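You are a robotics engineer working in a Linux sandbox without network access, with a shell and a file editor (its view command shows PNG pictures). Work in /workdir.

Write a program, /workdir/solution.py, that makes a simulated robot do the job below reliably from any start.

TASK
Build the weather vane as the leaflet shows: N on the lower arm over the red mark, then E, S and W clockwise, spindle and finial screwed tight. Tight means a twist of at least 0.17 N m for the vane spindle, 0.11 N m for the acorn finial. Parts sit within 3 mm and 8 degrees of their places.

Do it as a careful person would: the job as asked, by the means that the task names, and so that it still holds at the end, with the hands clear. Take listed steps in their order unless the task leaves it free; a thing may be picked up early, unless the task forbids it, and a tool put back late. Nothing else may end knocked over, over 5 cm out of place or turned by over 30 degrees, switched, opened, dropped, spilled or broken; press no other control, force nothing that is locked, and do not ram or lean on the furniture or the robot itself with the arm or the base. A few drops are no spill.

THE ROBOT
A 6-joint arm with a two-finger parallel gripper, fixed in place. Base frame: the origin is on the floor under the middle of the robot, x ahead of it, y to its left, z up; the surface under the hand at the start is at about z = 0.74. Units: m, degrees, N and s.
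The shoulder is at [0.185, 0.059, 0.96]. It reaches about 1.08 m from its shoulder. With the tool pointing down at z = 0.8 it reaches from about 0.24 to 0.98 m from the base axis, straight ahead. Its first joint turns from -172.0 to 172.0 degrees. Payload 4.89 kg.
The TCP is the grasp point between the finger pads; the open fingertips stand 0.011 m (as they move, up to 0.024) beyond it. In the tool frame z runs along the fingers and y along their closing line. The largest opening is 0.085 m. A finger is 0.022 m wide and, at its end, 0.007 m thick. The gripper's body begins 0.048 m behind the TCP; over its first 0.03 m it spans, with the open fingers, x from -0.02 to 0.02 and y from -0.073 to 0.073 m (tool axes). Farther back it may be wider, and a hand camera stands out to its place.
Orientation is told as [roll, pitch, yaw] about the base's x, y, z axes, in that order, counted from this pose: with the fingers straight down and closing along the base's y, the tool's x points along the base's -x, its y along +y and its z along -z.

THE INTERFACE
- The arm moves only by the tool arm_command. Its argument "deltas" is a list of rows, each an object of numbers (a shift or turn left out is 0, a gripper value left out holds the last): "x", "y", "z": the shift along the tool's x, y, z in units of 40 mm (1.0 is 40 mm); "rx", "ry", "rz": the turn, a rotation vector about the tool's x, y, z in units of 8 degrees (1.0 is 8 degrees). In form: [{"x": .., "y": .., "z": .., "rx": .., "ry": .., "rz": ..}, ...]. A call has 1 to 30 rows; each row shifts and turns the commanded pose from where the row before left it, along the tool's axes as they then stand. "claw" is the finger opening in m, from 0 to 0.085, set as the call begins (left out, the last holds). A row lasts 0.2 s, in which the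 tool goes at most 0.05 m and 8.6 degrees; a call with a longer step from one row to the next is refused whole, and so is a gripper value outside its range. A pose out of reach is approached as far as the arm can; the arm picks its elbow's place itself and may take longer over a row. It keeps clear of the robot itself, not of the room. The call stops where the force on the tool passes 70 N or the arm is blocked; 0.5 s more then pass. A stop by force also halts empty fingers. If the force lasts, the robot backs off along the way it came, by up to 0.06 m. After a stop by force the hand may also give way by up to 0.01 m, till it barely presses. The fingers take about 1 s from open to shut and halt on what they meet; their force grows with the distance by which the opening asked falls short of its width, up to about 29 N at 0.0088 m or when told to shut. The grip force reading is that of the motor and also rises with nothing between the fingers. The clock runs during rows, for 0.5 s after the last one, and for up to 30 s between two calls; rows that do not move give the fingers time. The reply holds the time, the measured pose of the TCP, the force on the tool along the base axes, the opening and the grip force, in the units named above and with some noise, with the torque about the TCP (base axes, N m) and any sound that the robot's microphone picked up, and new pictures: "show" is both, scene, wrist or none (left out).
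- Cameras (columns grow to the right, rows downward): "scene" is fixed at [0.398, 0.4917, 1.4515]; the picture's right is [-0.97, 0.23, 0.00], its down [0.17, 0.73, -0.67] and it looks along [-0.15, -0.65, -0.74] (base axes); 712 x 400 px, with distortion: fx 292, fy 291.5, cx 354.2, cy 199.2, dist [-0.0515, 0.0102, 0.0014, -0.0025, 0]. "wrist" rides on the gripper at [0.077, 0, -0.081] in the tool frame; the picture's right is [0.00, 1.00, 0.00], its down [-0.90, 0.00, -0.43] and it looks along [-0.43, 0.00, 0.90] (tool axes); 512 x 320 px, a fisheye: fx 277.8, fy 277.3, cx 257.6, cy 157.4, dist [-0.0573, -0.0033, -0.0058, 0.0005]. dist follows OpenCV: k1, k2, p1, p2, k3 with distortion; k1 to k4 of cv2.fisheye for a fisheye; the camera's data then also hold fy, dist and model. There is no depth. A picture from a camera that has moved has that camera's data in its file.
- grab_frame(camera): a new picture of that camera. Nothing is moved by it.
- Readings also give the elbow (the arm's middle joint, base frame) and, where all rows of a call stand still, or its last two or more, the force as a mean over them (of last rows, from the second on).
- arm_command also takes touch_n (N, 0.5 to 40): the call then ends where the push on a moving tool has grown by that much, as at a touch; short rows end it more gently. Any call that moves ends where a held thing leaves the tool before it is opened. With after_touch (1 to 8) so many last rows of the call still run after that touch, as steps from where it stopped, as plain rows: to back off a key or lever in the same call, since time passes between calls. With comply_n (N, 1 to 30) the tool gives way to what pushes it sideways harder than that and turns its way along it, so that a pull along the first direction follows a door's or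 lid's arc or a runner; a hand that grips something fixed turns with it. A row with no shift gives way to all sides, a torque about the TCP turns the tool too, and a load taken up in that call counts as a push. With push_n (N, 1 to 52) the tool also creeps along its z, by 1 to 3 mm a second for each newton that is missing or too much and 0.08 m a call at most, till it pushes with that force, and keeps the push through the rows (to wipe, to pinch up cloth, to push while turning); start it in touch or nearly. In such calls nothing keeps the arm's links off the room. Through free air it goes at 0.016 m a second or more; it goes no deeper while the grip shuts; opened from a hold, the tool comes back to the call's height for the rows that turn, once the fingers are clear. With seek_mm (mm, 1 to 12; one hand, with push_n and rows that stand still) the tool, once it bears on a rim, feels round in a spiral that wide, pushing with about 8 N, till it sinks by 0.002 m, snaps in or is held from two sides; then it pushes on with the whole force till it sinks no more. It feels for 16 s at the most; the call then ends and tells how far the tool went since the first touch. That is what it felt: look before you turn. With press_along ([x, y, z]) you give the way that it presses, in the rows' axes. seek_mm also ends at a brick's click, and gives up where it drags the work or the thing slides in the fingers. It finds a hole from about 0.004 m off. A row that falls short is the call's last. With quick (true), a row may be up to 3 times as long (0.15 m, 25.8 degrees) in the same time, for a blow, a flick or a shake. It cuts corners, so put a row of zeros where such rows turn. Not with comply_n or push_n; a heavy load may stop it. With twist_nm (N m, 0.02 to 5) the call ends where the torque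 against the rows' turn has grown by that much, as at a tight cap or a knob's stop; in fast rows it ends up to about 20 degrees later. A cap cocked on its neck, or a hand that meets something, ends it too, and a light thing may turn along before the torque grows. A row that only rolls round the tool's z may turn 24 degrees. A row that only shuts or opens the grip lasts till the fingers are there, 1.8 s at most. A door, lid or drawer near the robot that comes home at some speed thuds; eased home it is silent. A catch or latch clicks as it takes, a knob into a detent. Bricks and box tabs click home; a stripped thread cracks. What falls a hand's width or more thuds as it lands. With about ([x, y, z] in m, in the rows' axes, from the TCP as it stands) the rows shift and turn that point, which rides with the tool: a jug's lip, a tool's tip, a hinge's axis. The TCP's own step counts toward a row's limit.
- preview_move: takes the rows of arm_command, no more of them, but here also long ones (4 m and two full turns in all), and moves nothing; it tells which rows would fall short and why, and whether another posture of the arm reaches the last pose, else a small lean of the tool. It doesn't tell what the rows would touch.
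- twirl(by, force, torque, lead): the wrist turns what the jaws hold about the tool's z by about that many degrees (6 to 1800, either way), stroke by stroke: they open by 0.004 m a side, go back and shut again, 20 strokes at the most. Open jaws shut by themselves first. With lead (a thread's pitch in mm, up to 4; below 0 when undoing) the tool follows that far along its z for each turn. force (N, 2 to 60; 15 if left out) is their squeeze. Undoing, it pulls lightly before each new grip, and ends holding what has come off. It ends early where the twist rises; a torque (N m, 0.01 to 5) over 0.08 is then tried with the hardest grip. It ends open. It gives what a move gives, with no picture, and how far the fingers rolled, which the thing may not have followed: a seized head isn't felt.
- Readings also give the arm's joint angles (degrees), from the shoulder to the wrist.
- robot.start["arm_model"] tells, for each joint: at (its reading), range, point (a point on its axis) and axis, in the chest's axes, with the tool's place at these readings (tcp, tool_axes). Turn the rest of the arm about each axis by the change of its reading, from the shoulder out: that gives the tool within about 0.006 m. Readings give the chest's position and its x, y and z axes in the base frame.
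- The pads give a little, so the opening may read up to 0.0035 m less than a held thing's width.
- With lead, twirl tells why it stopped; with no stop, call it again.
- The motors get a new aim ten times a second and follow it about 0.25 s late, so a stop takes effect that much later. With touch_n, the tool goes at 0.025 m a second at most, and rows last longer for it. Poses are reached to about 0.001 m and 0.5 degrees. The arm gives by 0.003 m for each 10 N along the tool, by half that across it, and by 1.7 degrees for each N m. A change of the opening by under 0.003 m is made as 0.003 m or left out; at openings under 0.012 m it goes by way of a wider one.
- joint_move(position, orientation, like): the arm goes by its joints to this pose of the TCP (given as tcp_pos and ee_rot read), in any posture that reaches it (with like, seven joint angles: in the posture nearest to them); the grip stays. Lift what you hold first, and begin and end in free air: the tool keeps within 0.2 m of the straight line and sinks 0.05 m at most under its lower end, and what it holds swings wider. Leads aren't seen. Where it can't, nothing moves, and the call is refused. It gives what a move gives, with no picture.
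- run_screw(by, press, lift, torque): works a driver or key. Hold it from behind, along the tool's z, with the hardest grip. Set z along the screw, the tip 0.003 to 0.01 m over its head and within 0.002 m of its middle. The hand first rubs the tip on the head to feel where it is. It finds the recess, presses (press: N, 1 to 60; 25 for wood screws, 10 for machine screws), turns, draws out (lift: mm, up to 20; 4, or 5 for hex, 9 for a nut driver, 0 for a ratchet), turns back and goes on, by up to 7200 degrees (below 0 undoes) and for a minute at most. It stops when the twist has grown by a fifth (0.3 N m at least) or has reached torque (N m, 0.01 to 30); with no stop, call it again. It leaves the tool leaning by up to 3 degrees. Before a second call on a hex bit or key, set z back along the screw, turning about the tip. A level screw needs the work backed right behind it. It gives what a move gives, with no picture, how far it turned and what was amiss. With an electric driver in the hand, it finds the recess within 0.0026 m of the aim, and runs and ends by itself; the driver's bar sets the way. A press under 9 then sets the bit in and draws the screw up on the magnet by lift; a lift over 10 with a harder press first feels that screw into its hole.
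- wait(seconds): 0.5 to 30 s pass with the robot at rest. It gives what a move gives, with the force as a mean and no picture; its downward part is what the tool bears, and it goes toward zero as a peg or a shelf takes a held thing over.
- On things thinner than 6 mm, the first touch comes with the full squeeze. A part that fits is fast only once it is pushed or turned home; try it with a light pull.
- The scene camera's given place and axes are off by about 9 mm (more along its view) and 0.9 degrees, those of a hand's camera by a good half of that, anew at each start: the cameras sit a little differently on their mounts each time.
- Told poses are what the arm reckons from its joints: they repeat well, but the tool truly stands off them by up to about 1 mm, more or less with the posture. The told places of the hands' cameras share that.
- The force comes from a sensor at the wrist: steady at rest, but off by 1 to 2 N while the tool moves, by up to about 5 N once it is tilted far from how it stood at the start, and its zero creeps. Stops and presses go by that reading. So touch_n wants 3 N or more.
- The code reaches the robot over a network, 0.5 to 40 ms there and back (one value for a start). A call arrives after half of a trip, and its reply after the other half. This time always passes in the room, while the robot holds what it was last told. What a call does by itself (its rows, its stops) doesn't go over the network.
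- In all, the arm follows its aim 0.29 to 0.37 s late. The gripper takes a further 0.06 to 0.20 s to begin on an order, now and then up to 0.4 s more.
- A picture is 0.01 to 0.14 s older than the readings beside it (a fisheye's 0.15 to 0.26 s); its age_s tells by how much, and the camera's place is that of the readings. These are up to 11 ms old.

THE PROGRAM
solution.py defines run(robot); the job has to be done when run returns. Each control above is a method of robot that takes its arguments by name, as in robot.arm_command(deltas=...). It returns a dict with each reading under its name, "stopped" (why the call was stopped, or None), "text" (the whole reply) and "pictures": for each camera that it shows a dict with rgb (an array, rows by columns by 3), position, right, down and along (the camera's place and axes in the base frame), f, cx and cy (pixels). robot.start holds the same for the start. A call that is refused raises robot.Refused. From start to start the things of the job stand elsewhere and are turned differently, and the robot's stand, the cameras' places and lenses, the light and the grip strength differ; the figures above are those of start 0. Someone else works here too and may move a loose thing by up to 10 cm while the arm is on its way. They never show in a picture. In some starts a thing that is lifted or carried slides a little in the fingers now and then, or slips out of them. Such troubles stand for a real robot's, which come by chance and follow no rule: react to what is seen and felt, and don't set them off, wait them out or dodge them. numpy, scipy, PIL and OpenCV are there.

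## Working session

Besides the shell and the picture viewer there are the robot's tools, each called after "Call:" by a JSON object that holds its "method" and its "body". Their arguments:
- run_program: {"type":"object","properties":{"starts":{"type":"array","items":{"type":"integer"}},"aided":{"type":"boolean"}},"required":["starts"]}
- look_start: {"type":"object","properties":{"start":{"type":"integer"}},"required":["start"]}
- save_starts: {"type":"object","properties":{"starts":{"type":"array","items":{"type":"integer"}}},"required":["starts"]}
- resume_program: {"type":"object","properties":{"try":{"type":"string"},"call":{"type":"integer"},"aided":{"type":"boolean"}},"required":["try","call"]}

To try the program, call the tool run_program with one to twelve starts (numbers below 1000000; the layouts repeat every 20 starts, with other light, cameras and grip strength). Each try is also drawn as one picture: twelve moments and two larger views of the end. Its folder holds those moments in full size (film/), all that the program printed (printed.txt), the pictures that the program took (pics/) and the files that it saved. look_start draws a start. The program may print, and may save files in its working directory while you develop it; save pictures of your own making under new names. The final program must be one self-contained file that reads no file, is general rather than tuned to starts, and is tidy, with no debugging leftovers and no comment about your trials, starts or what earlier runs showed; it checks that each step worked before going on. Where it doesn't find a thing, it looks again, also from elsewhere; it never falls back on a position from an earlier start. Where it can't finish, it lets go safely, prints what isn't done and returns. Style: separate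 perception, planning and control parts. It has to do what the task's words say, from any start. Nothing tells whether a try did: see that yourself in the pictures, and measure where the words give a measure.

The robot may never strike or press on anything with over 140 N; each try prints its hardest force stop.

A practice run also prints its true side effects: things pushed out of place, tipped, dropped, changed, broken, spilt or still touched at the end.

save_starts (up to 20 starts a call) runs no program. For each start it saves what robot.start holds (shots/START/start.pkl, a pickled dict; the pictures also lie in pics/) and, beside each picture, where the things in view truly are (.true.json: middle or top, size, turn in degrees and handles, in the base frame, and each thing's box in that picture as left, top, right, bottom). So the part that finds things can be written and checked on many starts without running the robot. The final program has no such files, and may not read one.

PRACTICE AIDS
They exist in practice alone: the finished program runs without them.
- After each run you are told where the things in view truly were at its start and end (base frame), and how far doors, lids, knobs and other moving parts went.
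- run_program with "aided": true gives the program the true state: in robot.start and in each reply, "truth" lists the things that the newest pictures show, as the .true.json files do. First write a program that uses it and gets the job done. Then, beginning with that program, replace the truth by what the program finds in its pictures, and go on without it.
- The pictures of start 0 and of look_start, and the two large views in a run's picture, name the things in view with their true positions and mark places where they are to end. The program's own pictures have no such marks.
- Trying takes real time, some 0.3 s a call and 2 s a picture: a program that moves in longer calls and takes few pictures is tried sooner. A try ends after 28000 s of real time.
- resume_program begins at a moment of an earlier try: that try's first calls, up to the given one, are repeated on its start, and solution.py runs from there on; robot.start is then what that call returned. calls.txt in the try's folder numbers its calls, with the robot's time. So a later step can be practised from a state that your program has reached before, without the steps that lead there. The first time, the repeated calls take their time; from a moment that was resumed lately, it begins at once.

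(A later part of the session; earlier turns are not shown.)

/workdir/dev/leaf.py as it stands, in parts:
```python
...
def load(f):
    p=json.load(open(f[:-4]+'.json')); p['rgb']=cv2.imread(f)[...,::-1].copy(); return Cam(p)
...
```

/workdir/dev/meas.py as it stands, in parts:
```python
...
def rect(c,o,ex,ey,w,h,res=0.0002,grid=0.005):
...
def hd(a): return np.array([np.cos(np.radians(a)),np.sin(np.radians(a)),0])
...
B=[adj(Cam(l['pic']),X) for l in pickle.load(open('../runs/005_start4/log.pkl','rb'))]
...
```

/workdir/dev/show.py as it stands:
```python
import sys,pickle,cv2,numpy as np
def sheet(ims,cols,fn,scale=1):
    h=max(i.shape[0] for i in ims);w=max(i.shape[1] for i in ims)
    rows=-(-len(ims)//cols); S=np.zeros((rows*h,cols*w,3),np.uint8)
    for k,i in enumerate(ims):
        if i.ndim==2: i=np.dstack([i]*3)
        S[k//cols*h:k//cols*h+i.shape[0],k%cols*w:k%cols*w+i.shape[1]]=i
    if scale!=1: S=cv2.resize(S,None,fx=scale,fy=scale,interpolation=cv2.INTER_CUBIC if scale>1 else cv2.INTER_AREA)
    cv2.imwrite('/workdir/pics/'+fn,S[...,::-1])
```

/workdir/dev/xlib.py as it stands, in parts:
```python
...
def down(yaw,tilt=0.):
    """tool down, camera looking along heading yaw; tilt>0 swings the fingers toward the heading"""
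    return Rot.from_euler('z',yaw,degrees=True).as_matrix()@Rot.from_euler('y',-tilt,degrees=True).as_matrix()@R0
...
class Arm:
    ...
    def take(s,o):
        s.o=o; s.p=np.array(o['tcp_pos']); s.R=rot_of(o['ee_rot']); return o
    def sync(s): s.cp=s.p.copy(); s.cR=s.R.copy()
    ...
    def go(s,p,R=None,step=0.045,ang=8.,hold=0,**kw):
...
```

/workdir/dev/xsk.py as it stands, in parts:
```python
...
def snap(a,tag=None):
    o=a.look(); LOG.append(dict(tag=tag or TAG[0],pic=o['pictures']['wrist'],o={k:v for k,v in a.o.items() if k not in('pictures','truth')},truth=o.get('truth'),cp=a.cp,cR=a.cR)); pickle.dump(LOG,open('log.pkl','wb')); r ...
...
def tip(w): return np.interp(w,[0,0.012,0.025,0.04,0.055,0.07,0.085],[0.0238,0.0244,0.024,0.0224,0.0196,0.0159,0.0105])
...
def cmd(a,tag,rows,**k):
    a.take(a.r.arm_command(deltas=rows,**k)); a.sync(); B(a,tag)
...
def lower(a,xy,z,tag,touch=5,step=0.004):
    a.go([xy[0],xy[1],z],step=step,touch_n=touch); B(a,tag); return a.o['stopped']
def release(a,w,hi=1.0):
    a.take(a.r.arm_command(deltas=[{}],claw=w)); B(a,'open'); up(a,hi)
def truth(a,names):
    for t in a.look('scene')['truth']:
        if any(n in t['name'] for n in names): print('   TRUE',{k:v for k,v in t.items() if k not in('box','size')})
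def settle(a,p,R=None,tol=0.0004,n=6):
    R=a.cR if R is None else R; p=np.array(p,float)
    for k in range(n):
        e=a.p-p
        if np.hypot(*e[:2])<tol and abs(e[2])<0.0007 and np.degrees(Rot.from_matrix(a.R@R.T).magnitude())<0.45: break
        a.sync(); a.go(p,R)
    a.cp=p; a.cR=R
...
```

View /workdir/start0/pics/000_scene.png

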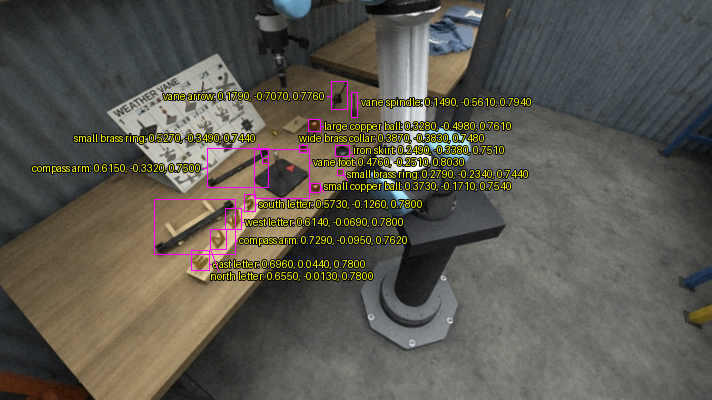

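View /workdir/start0/pics/000_wrist.png

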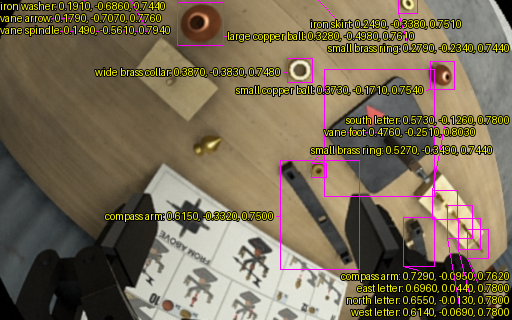

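```bash
cd /workdir; ls shots/0 shots/0/pics; cat shots/0/pics/000_scene.true.json | head -c 5000; ls pics runs/011_start4 runs/009_start4; cat dev/x3.py | head -50
```

```text
shots/0:
pics
start.pkl

shots/0/pics:
000_scene.json
000_scene.png
000_scene.true.json
000_wrist.json
000_wrist.png
000_wrist.true.json
{"time_s": 0.0, "things": [{"name": "vane foot", "centre": [0.476, -0.251, 0.803], "size": [0.136, 0.136, 0.126], "yaw": -139.0, "tilt": 0, "foot_top_z": [0.74, 0.865], "box": [254, 149, 309, 198]}, {"name": "iron skirt", "centre": [0.249, -0.338, 0.751], "size": [0.052, 0.052, 0.022], "yaw": 15.0, "tilt": 0, "foot_top_z": [0.74, 0.762], "box": [335, 145, 349, 156]}, {"name": "large copper ball", "centre": [0.328, -0.498, 0.761], "size": [0.048, 0.048, 0.042], "yaw": -116.0, "tilt": 0, "foot_top_z": [0.74, 0.782], "box": [308, 119, 320, 131]}, {"name": "wide brass collar", "centre": [0.387, -0.383, 0.748], "size": [0.029, 0.029, 0.015], "yaw": 176.0, "tilt": 0, "foot_top_z": [0.74, 0.755], "box": [299, 145, 307, 152]}, {"name": "compass arm", "centre": [0.729, -0.095, 0.762], "size": [0.232, 0.022, 0.02], "yaw": -147.0, "tilt": 0, "foot_top_z": [0.752, 0.772], "box": [154, 199, 235, 254]}, {"name": "compass arm", "centre": [0.615, -0.332, 0.75], "size": [0.232, 0.022, 0.02], "yaw": 33.0, "tilt": 0, "foot_top_z": [0.74, 0.76], "box": [207, 148, 268, 187]}, {"name": "iron washer", "centre": [0.191, -0.686, 0.744], "size": [0.032, 0.032, 0.008], "yaw": 26.0, "tilt": 0, "foot_top_z": [0.74, 0.748]}, {"name": "small copper ball", "centre": [0.373, -0.171, 0.754], "size": [0.032, 0.032, 0.028], "yaw": -55.0, "tilt": 0, "foot_top_z": [0.74, 0.768], "box": [310, 183, 320, 192]}, {"name": "small brass ring", "centre": [0.279, -0.234, 0.744], "size": [0.02, 0.02, 0.008],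 "yaw": -28.0, "tilt": 0, "foot_top_z": [0.74, 0.748], "box": [337, 169, 343, 175]}, {"name": "vane arrow", "centre": [0.179, -0.707, 0.776], "size": [0.258, 0.02, 0.056], "yaw": -116.0, "tilt": 0, "foot_top_z": [0.748, 0.804], "box": [331, 81, 347, 109]}, {"name": "small brass ring", "centre": [0.527, -0.349, 0.744], "size": [0.02, 0.02, 0.008], "yaw": -125.0, "tilt": 0, "foot_top_z": [0.74, 0.748], "box": [262, 158, 268, 163]}, {"name": "east letter", "centre": [0.696, 0.044, 0.78], "size": [0.034, 0.006, 0.063], "yaw": -126.0, "tilt": 0, "foot_top_z": [0.749, 0.812], "box": [191, 250, 209, 270]}, {"name": "north letter", "centre": [0.655, -0.013, 0.78], "size": [0.034, 0.006, 0.063], "yaw": -126.0, "tilt": 0, "foot_top_z": [0.749, 0.812], "box": [210, 229, 226, 249]}, {"name": "west letter", "centre": [0.614, -0.069, 0.78], "size": [0.049, 0.006, 0.063], "yaw": -126.0, "tilt": 0, "foot_top_z": [0.749, 0.812], "box": [225, 208, 241, 229]}, {"name": "south letter", "centre": [0.573, -0.126, 0.78], "size": [0.034, 0.006, 0.063], "yaw": -126.0, "tilt": 0, "foot_top_z": [0.749, 0.812], "box": [244, 194, 255, 211]}, {"name": "vane spindle", "centre": [0.149, -0.561, 0.794], "size": [0.024, 0.024, 0.107], "yaw": -156.0, "tilt": 0, "foot_top_z": [0.74, 0.847], "box": [351, 92, 357, 117]}]}pics:
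a.png
leaf0.png
leaf1.png
leaf2.png
leafm.png
s0_scene.png
s0_wrist.png
sheet0.png
sheet12.png
sheet16.png
sheet4.png
sheet8.png

runs/009_start4:
calls.txt
film
film.png
log.pkl
pics
printed.txt
solution.py

runs/011_start4:
calls.txt
film
film.png
log.pkl
pics
printed.txt
solution.py
CAM=np.array([0.077,0,-0.081]); ALONG=np.array([-0.43,0,0.903])
def view(a,target,dist,yaw,tilt,up=0.,**kw):
    R=down(yaw,tilt); d=Rot.from_euler('y',up,degrees=True).as_matrix()@ALONG; c=np.array(target)-R@d*dist
    p=c-R@CAM
    a.go(p,R,hold=3,**kw); return snap(a)
def snap(a):
    o=a.look(); LOG.append(dict(tag=TAG[0],pic=o['pictures']['wrist'],o={k:v for k,v in a.o.items() if k not in('pictures','truth')},cp=a.cp,cR=a.cR)); return o
LOG=[];TAG=['']
def brief(a): 
    o=a.o; return {k:o.get(k) for k in('clock','tcp_pos','ee_rot','contact_force','mean force','width','grasp_force','stopped')}
def run(robot):
    a=Arm(robot); T={}
    for t in robot.start['truth']: T.setdefault(t['name'],[]).append(t)
    def up():
        a.sync(); a.go([a.p[0],a.p[1],0.98])
    def shots(tag,c,specs):
        TAG[0]=tag
        for d,yaw,tilt in specs:
            R=down(yaw,tilt); p=np.array(c)-R@ALONG*d-R@CAM
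            up(); a.go([p[0],p[1],0.98],R); a.sync(); view(a,c,d,yaw,tilt); print(tag,a.o['stopped'],(a.p-a.cp).round(4))
    c=np.array(T['vane spindle'][0]['centre']); shots('spindle',c,[(0.16,-90,45),(0.16,-130,40)])
    t=T['vane arrow'][0]; shots('arrow',t['centre'],[(0.16,t['yaw']-90,-25),(0.16,t['yaw']-90,25)])
    t=T['north letter'][0]; shots('letters',np.array(t['centre'])+[.024,.024,0],[(0.15,t['yaw']+90,35)])
    t=T['west letter'][0]; shots('letters',np.array(t['centre'])-[.024,.024,0],[(0.15,t['yaw']+90,35)])
    shots('finial',[0.237,-0.535,0.752],[(0.145,-90,-25),(0.15,-170,25)])
    t=T['compass arm'][0]; shots('arm',t['centre'],[(0.15,-39,-25),(0.15,-39,20)])
    up(); a.go([0.35,-0.68,0.98],down(-60)); TAG[0]='fingers'
    for w in (0.085,0.07,0.055,0.04,0.025,0.012,0.0):
        a.go([0.35,-0.68,0.775],hold=3,claw=w); snap(a); print(w,brief(a))
        a.go([0.35,-0.68,0.74],step=0.002,touch_n=4); print('  ',brief(a))
        a.take(robot.wait(seconds=0.5)); print('  ',brief(a)); a.sync()
    print(a.o['text'])
    a.go([0.35,-0.68,0.85],hold=3); print(brief(a))
    for i in range(4):
        a.take(robot.arm_command(deltas=[{}])); print(brief(a))
    for i in range(6):
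        a.take(robot.arm_command(deltas=[{'x':0.005}])); print(brief(a))
    up()
    pickle.dump(LOG,open('log.pkl','wb'))
```

```bash
cd /workdir/dev; cat > t.py <<'E'
from show import *
L=pickle.load(open('../runs/004_start4/log.pkl','rb'))
print(len(L),[l['tag'] for l in L])
sheet([l['pic']['rgb'] for l in L[9:21]],3,'a.png')
L=pickle.load(open('../runs/005_start4/log.pkl','rb'))
print(len(L),[l['tag'] for l in L])
sheet([l['pic']['rgb'] for l in L[:12]],3,'b.png')
E
python3 t.py
```

```text
38 ['cal', 'cal', 'cal', 'cal', 'cal', 'cal', 'cal', 'cal', 'cal', 'cal', 'cal', 'foot', 'foot', 'foot', 'iron skirt', 'iron skirt', 'large copper ball', 'large copper ball', 'wide brass collar', 'wide brass collar', 'iron washer', 'iron washer', 'small copper ball', 'small copper ball', 'small brass ring', 'small brass ring', 'spindle', 'spindle', 'arrow', 'arrow', 'arm', 'arm', 'letters', 'letters', 'letters', 'letters', 'finial', 'finial']
17 ['spindle', 'spindle', 'arrow', 'arrow', 'letters', 'letters', 'finial', 'finial', 'arm', 'arm', 'fingers', 'fingers', 'fingers', 'fingers', 'fingers', 'fingers', 'fingers']
```

View /workdir/pics/a.png

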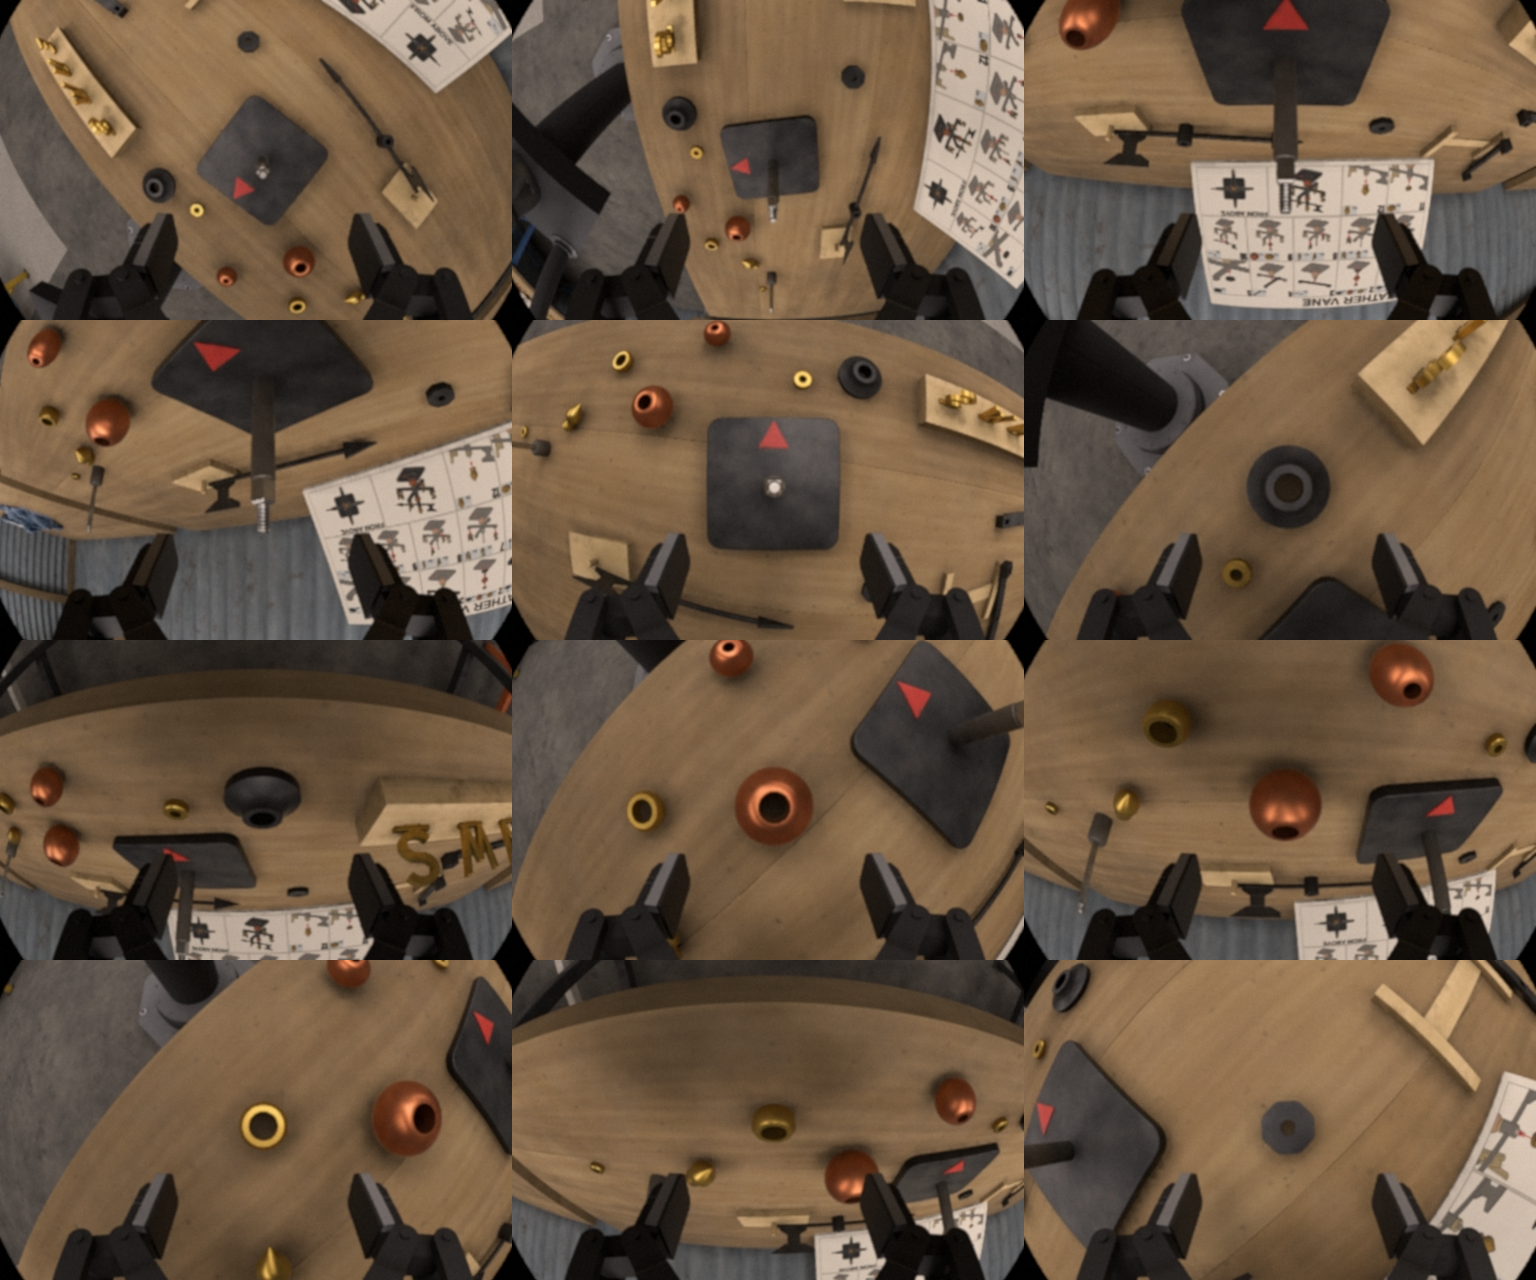

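View /workdir/pics/b.png

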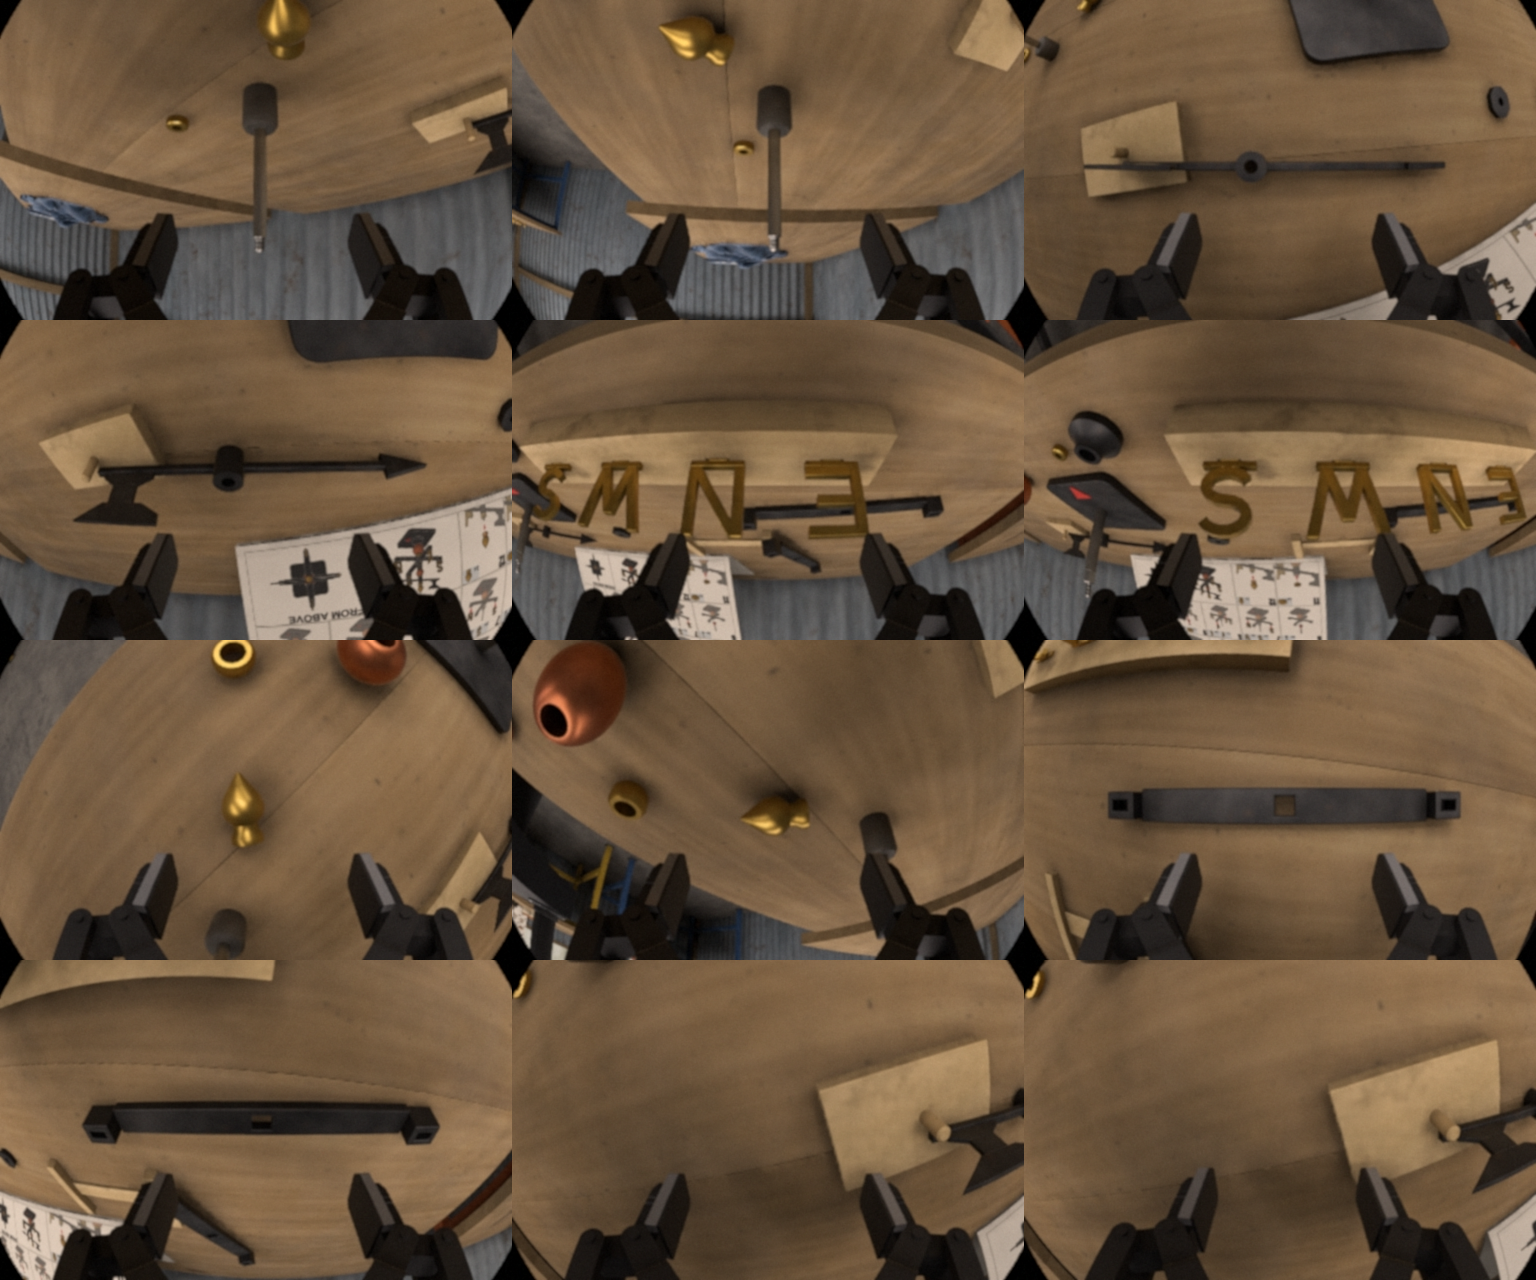

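```bash
cd /workdir; tail -3 runs/011_start4/calls.txt | cut -c1-300; cut -c1-330 runs/011_start4/printed.txt | tail -42; cat dev/meas.py; cat shots/4/pics/000_scene.true.json | python3 -c "
import json,sys
for t in json.load(sys.stdin)['things']: print(t)"
```

```text
268 499.0 s arm_command
269 499.0 s grab_frame
270 500.1 s arm_command
shut 412.9 [0.4469, -0.3796, 0.9183] [0.0, 0.5, -115.9] F [0.2, 0.12, 0.43] T [-0.05, 0.03, 0.02] w 0.0079 41.8 
tw0.06 413.8 [0.4469, -0.3795, 0.9183] [-0.1, 0.5, -119.8] F [0.9, 0.7, 0.0] T [-0.01, 0.05, -0.06] w 0.0079 41.9 stopped in row 3: the torque grew by the amount asked; the commanded pose is now the measured one
open 415.0 [0.4469, -0.3795, 0.9183] [-0.1, 0.5, -119.7] F [0.65, 0.29, -0.25] T [-0.02, 0.07, 0.01] w 0.0199 0.1 
back 416.2 [0.4469, -0.3795, 0.9184] [0.0, 0.5, -95.6] F [0.4, -0.1, 0.6] T [-0.01, 0.04, 0.01] w 0.0199 0.1 
shut 417.6 [0.4471, -0.3795, 0.9184] [0.0, 0.5, -95.6] F [0.81, -0.13, 0.6] T [-0.01, 0.05, 0.03] w 0.0079 42.1 
tw0.1 419.3 [0.4469, -0.3796, 0.9184] [-0.1, 0.5, -119.6] F [1.1, -0.1, 0.3] T [-0.09, 0.14, 0.08] w 0.0079 41.5 
open 420.5 [0.4469, -0.3796, 0.9184] [-0.1, 0.5, -119.6] F [0.99, 0.23, 0.21] T [-0.03, 0.15, 0.03] w 0.0199 0.1 
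back 421.7 [0.4469, -0.3795, 0.9184] [0.0, 0.5, -95.8] F [0.7, 0.1, 0.3] T [-0.03, 0.1, 0.02] w 0.0199 0.0 
shut 422.9 [0.4471, -0.3795, 0.9184] [0.0, 0.5, -95.8] F [1.36, -0.08, 0.35] T [-0.02, 0.11, 0.05] w 0.0079 42.2 
tw0.15 424.1 [0.4469, -0.3794, 0.9184] [-0.1, 0.5, -119.8] F [-0.2, -0.6, 0.4] T [0.01, -0.03, 0.07] w 0.0079 42.3 
open 425.3 [0.4469, -0.3794, 0.9184] [-0.1, 0.5, -119.8] F [0.04, -0.37, 0.49] T [0.0, 0.01, 0.01] w 0.0199 0.2 
back 426.5 [0.4469, -0.3793, 0.9185] [0.0, 0.5, -95.8] F [0.2, 0.5, 0.4] T [-0.07, 0.01, 0.02] w 0.0199 0.0 
shut 427.9 [0.4471, -0.3793, 0.9185] [0.0, 0.5, -95.8] F [0.54, 0.43, 0.27] T [-0.04, 0.03, 0.02] w 0.0079 42.0 
open 429.4 [0.4471, -0.3793, 0.9185] [0.0, 0.5, -95.8] F [0.27, 0.47, 0.3] T [-0.04, -0.01, 0.01] w 0.0449 0.1 
in 440.0 [0.4402, -0.3764, 0.8854] [-0.2, -35.1, -19.9] F [0.6, 0.5, 1.8] T [0.01, 0.23, -0.03] w 0.0449 0.0 
-0.053
shut 447.7 [0.4403, -0.3765, 0.8857] [0.1, -34.7, -20.1] F [1.02, 0.3, 1.97] T [0.08, 0.33, -0.07] w 0.024 41.9 
-0.107
   TRUE {'name': 'vane foot', 'centre': [0.447, -0.379, 0.803], 'yaw': 142.0, 'tilt': 0, 'foot_top_z': [0.74, 0.865]}
   TRUE {'name': 'vane spindle', 'centre': [0.447, -0.379, 0.909], 'yaw': -154.0, 'tilt': 0, 'foot_top_z': [0.856, 0.963]}
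-23.2 0.08 -0.005 [-1.18, -1.66, 1.54] None [] 
-25.9 0.15 0.01 [0.46, -0.17, 1.7] None [] 
-29.0 0.09 0.005 [-2.42, -0.56, 1.86] None [] [('foot', 142.0), ('spindle', -163.0)]
-31.9 0.15 0.065 [-2.47, -1.62, 1.39] None [] 
-34.9 0.22 0.07 [-2.57, -1.32, 1.23] None [] 
-37.9 0.26 0.105 [-2.67, -1.74, 1.55] None [] [('foot', 142.0), ('spindle', -172.0)]
-40.6 0.29 0.19 [-2.67, -1.65, 1.53] None [] 
-43.8 0.16 0.005 [2.02, -1.45, 1.64] None [] 
-46.9 0.22 0.04 [-1.02, 0.78, 1.59] None [] [('foot', 142.0), ('spindle', -175.0)]
-50.0 0.24 0.085 [-2.67, -0.75, 1.2] None [] 
-52.4 0.3 0.155 [-0.13, -0.4, 1.61] None [] 
-55.4 0.46 0.235 [-0.3, -1.19, 1.5] None [] [('foot', 142.0), ('spindle', -177.0)]
-58.3 0.44 0.185 [0.17, -1.44, 1.62] None [] 
-61.2 0.43 0.14 [-0.04, -0.03, 1.11] None [] 
-64.5 0.36 0.18 [0.6, -2.25, 1.4] None [] [('foot', 142.0), ('spindle', -180.0)]
-67.7 0.21 0.135 [1.23, -3.08, 1.61] None [] 
open 497.8 [0.445, -0.3728, 0.8856] [0.0, -34.9, -67.9] F [0.47, -1.38, 1.36] T [0.24, 0.12, 0.02] w 0.0449 0.0 
   TRUE {'name': 'vane foot', 'centre': [0.448, -0.379, 0.803], 'yaw': 142.0, 'tilt': 0, 'foot_top_z': [0.74, 0.865]}
   TRUE {'name': 'compass arm', 'centre': [0.448, -0.379, 0.842], 'yaw': 140.0, 'tilt': 0, 'foot_top_z': [0.832, 0.852]}
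   TRUE {'name': 'compass arm', 'centre': [0.448, -0.379, 0.85], 'yaw': -131.0, 'tilt': 0, 'foot_top_z': [0.84, 0.86]}
   TRUE {'name': 'vane spindle', 'centre': [0.448, -0.379, 0.909], 'yaw': 180.0, 'tilt': 0, 'foot_top_z': [0.856, 0.963]}
from cal1 import *
X=np.array([-1.5,-2.7,-10.,-10.3,5.35,2.9])/1000
def rect(c,o,ex,ey,w,h,res=0.0002,grid=0.005):
    U,V=np.meshgrid(np.arange(w[0],w[1],res),np.arange(h[1],h[0],-res))
    P=np.array(o)+U[...,None]*np.array(ex)+V[...,None]*np.array(ey); uv=c.project(P).astype(np.float32)
    im=cv2.remap(c.rgb,uv[...,0],uv[...,1],cv2.INTER_CUBIC); im=(255*(im/255.)**0.7).astype(np.uint8)
    for u in np.arange(np.ceil(w[0]/grid),w[1]/grid)*grid:
        for v in np.arange(np.ceil(h[0]/grid),h[1]/grid)*grid:
            x=int(round((u-w[0])/res));y=int(round((h[1]-v)/res)); big=round(u/grid)%2==0 and round(v/grid)%2==0
            cv2.circle(im,(x,y),2 if big else 1,(0,255,255) if big else (0,255,0),-1)
            if big and abs(u-np.ceil(w[0]/grid/2)*grid*2)<1e-6: cv2.putText(im,str(round(v*1000)),(x+3,y-2),0,0.4,(255,255,255))
            if big and abs(v-np.ceil(h[0]/grid/2)*grid*2)<1e-6: cv2.putText(im,str(round(u*1000)),(x+3,y+12),0,0.4,(255,255,0))
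    return im
def side(c,o,w,h,**k):
    d=np.array(o)-c.pos; d[2]=0; d/=np.linalg.norm(d); return rect(c,o,[d[1],-d[0],0],[0,0,1],w,h,**k)
def hd(a): return np.array([np.cos(np.radians(a)),np.sin(np.radians(a)),0])
A=[adj(Cam(l['pic']),X) for l in pickle.load(open('../runs/004_start4/log.pkl','rb'))]
B=[adj(Cam(l['pic']),X) for l in pickle.load(open('../runs/005_start4/log.pkl','rb'))]
if __name__=='__main__':
    ims=[side(A[11],[.452,-.38,.74],(-.02,.02),(-0.002,.135)),side(A[12],[.452,-.38,.74],(-.02,.02),(-0.002,.135)),side(B[0],[.217,-.614,.74],(-.02,.02),(-0.012,.125)),
     rect(B[4],[.602,-.059,.74],hd(-135),[0,0,1],(-.1,.03),(-0.002,.135))]
    top=np.hstack([i[:685] for i in ims]); 
    b=rect(B[3],[.499,-.541,.74],hd(40),[0,0,1],(-.135,.135),(-0.012,.07)); c=rect(B[5],[.552,-.108,.74],hd(-135),[0,0,1],(-.03,.1),(-0.002,.08))
    S=np.zeros((685+410+410,1350,3),np.uint8); S[:685,:top.shape[1]]=top; S[685:685+b.shape[0],:b.shape[1]]=b[:,:1350]; S[-410:,:c.shape[1]]=c[:410]
    d=rect(B[6],[.237,-.535,.752],[1,0,0],[0,1,0],(-.04,.04),(-.04,.04)); S[-410:-410+d.shape[0],700:700+d.shape[1]]=d
    sheet([S],1,'a.png')
{'name': 'vane foot', 'centre': [0.452, -0.38, 0.803], 'size': [0.136, 0.136, 0.126], 'yaw': 143.0, 'tilt': 0, 'foot_top_z': [0.74, 0.865], 'box': [384, 245, 459, 318]}
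{'name': 'iron skirt', 'centre': [0.415, -0.23, 0.751], 'size': [0.052, 0.052, 0.022], 'yaw': -148.0, 'tilt': 0, 'foot_top_z': [0.74, 0.762], 'box': [416, 215, 436, 233]}
{'name': 'large copper ball', 'centre': [0.31, -0.434, 0.761], 'size': [0.048, 0.048, 0.042], 'yaw': -63.0, 'tilt': 0, 'foot_top_z': [0.74, 0.782], 'box': [347, 261, 367, 282]}
{'name': 'wide brass collar', 'centre': [0.22, -0.439, 0.748], 'size': [0.029, 0.029, 0.015], 'yaw': -163.0, 'tilt': 0, 'foot_top_z': [0.74, 0.755], 'box': [317, 253, 330, 266]}
{'name': 'compass arm', 'centre': [0.764, -0.064, 0.75], 'size': [0.232, 0.022, 0.02], 'yaw': -129.0, 'tilt': 0, 'foot_top_z': [0.74, 0.76], 'box': [533, 205, 601, 247]}
{'name': 'compass arm', 'centre': [0.867, -0.214, 0.757], 'size': [0.232, 0.022, 0.02], 'yaw': -21.0, 'tilt': 9, 'foot_top_z': [0.74, 0.774], 'box': [560, 252, 659, 335]}
{'name': 'iron washer', 'centre': [0.621, -0.36, 0.744], 'size': [0.032, 0.032, 0.008], 'yaw': -65.0, 'tilt': 0, 'foot_top_z': [0.74, 0.748], 'box': [483, 296, 499, 311]}
{'name': 'small copper ball', 'centre': [0.279, -0.329, 0.754], 'size': [0.032, 0.032, 0.028], 'yaw': 133.0, 'tilt': 0, 'foot_top_z': [0.74, 0.768], 'box': [359, 225, 371, 238]}
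{'name': 'small brass ring', 'centre': [0.147, -0.654, 0.744], 'size': [0.02, 0.02, 0.008], 'yaw': 139.0, 'tilt': 0, 'foot_top_z': [0.74, 0.748], 'box': [243, 322, 252, 333]}
{'name': 'vane arrow', 'centre': [0.499, -0.541, 0.769], 'size': [0.258, 0.02, 0.056], 'yaw': 40.0, 'tilt': 1, 'foot_top_z': [0.738, 0.8], 'box': [356, 339, 471, 373]}
{'name': 'small brass ring', 'centre': [0.382, -0.288, 0.744], 'size': [0.02, 0.02, 0.008], 'yaw': -60.0, 'tilt': 0, 'foot_top_z': [0.74, 0.748], 'box': [403, 232, 411, 241]}
{'name': 'east letter', 'centre': [0.651, -0.01, 0.78], 'size': [0.034, 0.006, 0.063], 'yaw': -135.0, 'tilt': 0, 'foot_top_z': [0.749, 0.812], 'box': [527, 180, 547, 194]}
{'name': 'north letter', 'centre': [0.602, -0.059, 0.78], 'size': [0.034, 0.006, 0.063], 'yaw': -135.0, 'tilt': 0, 'foot_top_z': [0.749, 0.812], 'box': [506, 186, 525, 200]}
{'name': 'west letter', 'centre': [0.552, -0.108, 0.78], 'size': [0.049, 0.006, 0.063], 'yaw': -135.0, 'tilt': 0, 'foot_top_z': [0.749, 0.812], 'box': [484, 192, 505, 207]}
{'name': 'south letter', 'centre': [0.503, -0.158, 0.78], 'size': [0.034, 0.006, 0.063], 'yaw': -135.0, 'tilt': 0, 'foot_top_z': [0.749, 0.812], 'box': [462, 201, 478, 214]}
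{'name': 'vane spindle', 'centre': [0.217, -0.614, 0.794], 'size': [0.024, 0.024, 0.107], 'yaw': -155.0, 'tilt': 0, 'foot_top_z': [0.74, 0.847], 'box': [271, 316, 290, 332]}
```

```bash
cd /workdir/dev; cat > t.py <<'E'
from show import *
ims=[cv2.imread(f'../shots/{i}/pics/000_wrist.png')[...,::-1] for i in range(20)]
sheet(ims,4,'a.png',0.9)
E
python3 t.py
```

```text
(no output)
```

View /workdir/pics/a.png

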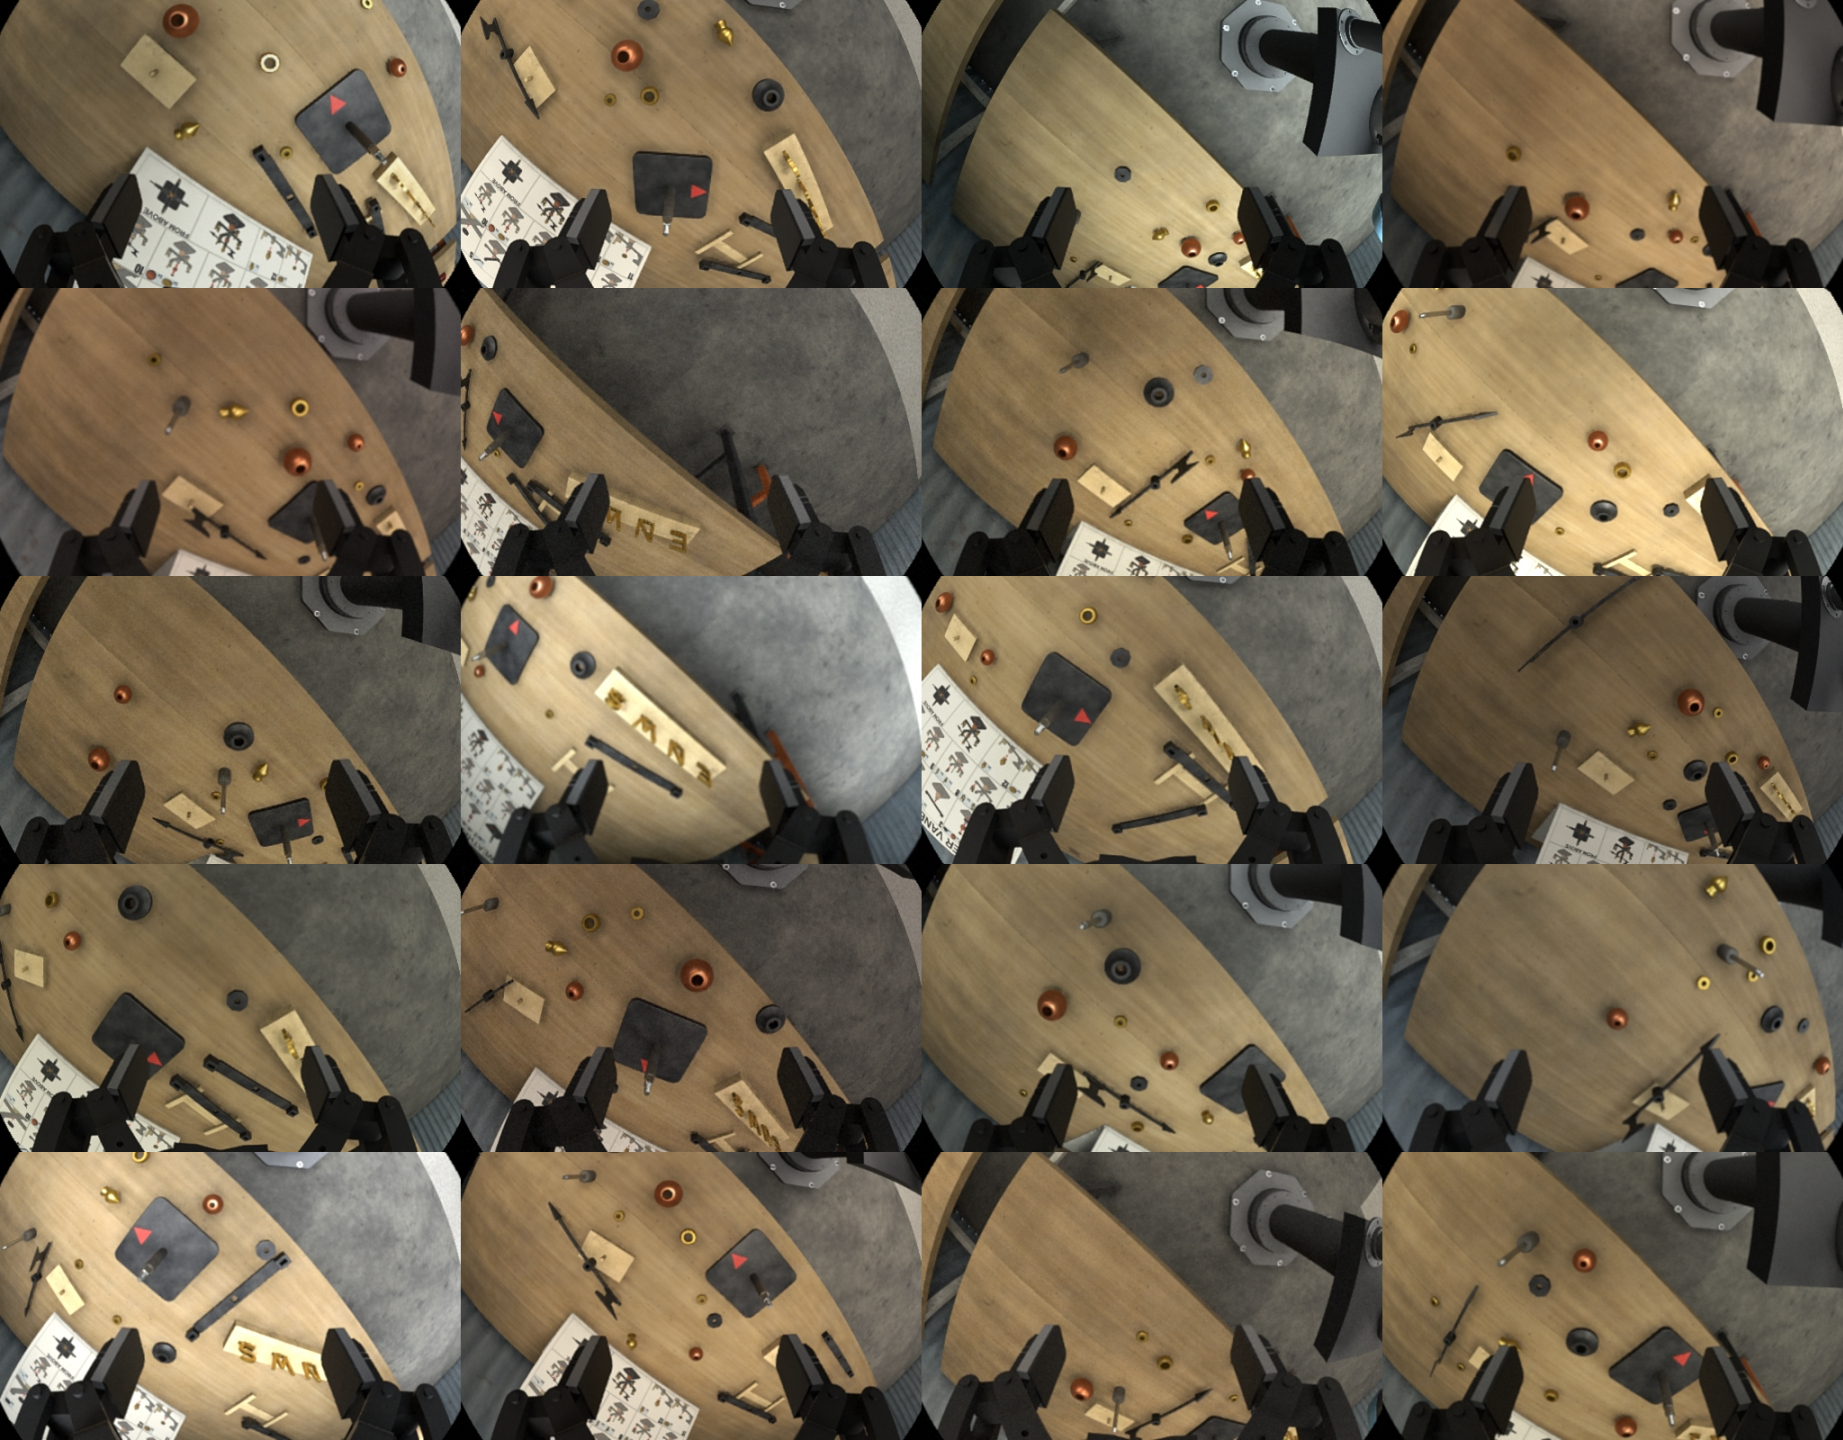

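```bash
cd /workdir/dev; cat > t.py <<'E'
from meas import *
a=rect(B[8],[.764,-.064,.76],hd(-129),hd(-39),(-.125,.125),(-0.02,.02),res=0.00015)
b=rect(B[8],[.764,-.064,.748],hd(-129),hd(-39),(-.125,.125),(-0.02,.02),res=0.00015)
c=rect(B[9],[.764,-.064,.76],hd(-129),hd(-39),(-.125,.125),(-0.03,.02),res=0.00015)
d=rect(B[2],[.499,-.541,.766],hd(40),hd(130),(-.125,.125),(-0.02,.02),res=0.00015)
S=np.vstack([a,b,c,d]); S=(255*np.clip(S/150.,0,1)).astype(np.uint8)
sheet([S],1,'a.png')
E
python3 t.py
```

```text
(no output)
```

View /workdir/pics/a.png

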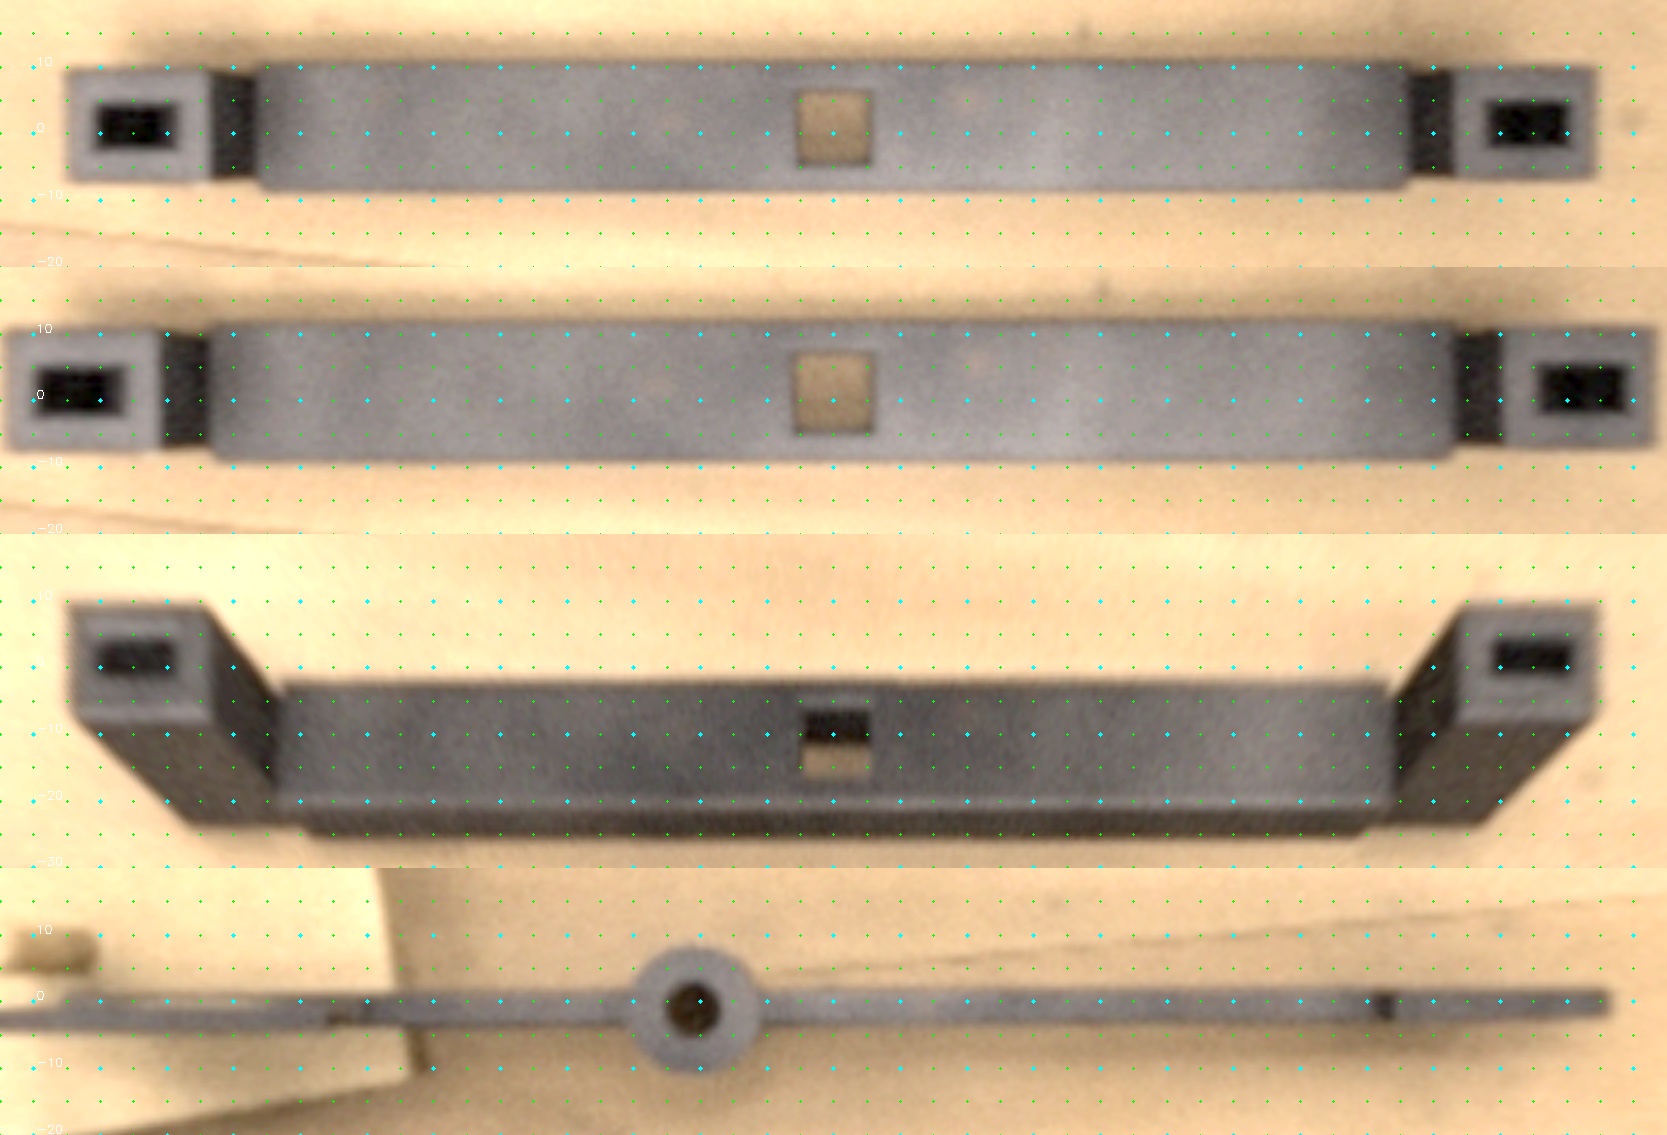

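```bash
cd /workdir/dev; cat > x6.py <<'E'
def hd(a): return np.array([np.cos(np.radians(a)),np.sin(np.radians(a))])
def wrap(a): return (a+180)%360-180
def legal(xy,yaw):
    j1=np.degrees(np.arctan2(xy[1],xy[0]-0.06)); return j1-wrap(j1-yaw)
CUR=[None]
def fly(a,p,yaw,tilt=0,**k):
    a.sync(); y1=legal(p,yaw); y0=a.o['joint angles'][0]-a.o['joint angles'][6]; p0=a.p.copy(); n=int(abs(y1-y0)//100)+1
    for i in range(1,n+1): a.go(p0+(np.array(p)-p0)*i/n,down(y0+(y1-y0)*i/n,tilt),step=0.03,**k)
def pick2(a,c,yaw,w,tipz,hi=1.03,extra=0.016):
    R=down(yaw); wo=min(0.085,w+extra)
    fly(a,[c[0],c[1],hi],yaw,claw=wo); a.sync()
    p=np.array([c[0],c[1],Z+tipz+tip(w)])
    a.go(p+[0,0,0.06],R,hold=2); snap(a,'pre'); a.sync(); a.go(p,R,step=0.015,hold=1); settle(a,p,R); B(a,'at'); snap(a,'at')
    a.take(a.r.arm_command(deltas=[{}],claw=0.0)); B(a,'shut'); zg=a.p[2]-Z
    a.go([c[0],c[1],a.cp[2]+0.03],step=0.01); B(a,'out'); a.go([c[0],c[1],hi],step=0.02,hold=2); B(a,'lifted'); snap(a,'held')
    assert a.o['width']>0.002
    return zg
def thread2(a,q,zg,top,seat,yaw,hi=1.03,tries=2,seek=3):
    R=down(yaw); fly(a,[*q,hi],yaw); a.sync(); p=[*q,Z+zg+top+0.004]; a.go(p,R,step=0.02,hold=1); settle(a,p,R); B(a,'over'); snap(a,'over')
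    for k in range(tries+1):
        s=lower(a,q,Z+zg+seat-0.002,'lower',touch=4); print('   bottom at',a.p[2]-Z-zg)
        if a.p[2]-Z-zg<seat+0.002 or k==tries: break
        cmd(a,'seek',[{}]*3,push_n=6,seek_mm=seek); q=a.p[:2].copy(); print('   bottom at',a.p[2]-Z-zg)
        if a.p[2]-Z-zg<seat+0.002: break
    snap(a,'down')
def run(robot):
    a=Arm(robot); P=np.array([0.448,-0.379])
    L={'south':((0.503,-0.158),140+180,50,0.112),'north':((0.602,-0.059),140,50,0.112),'west':((0.552,-0.108),229,139,0.120),'east':((0.651,-0.01),49,139,0.120)}
    for name,(c,d,front,top) in L.items():
        TAG[0]=name; yp=d+180; yg=yp-front+135
        zg=pick2(a,c,yg,0.006,0.045)-0.009
        thread2(a,P+0.105*hd(d),zg,top,top-0.016,yp)
        release(a,0.022,1.03); truth(a,[name,'foot'])
E
cd ..; cat dev/xlib.py dev/xsk.py dev/x6.py > solution.py
```

```text
(no output)
```

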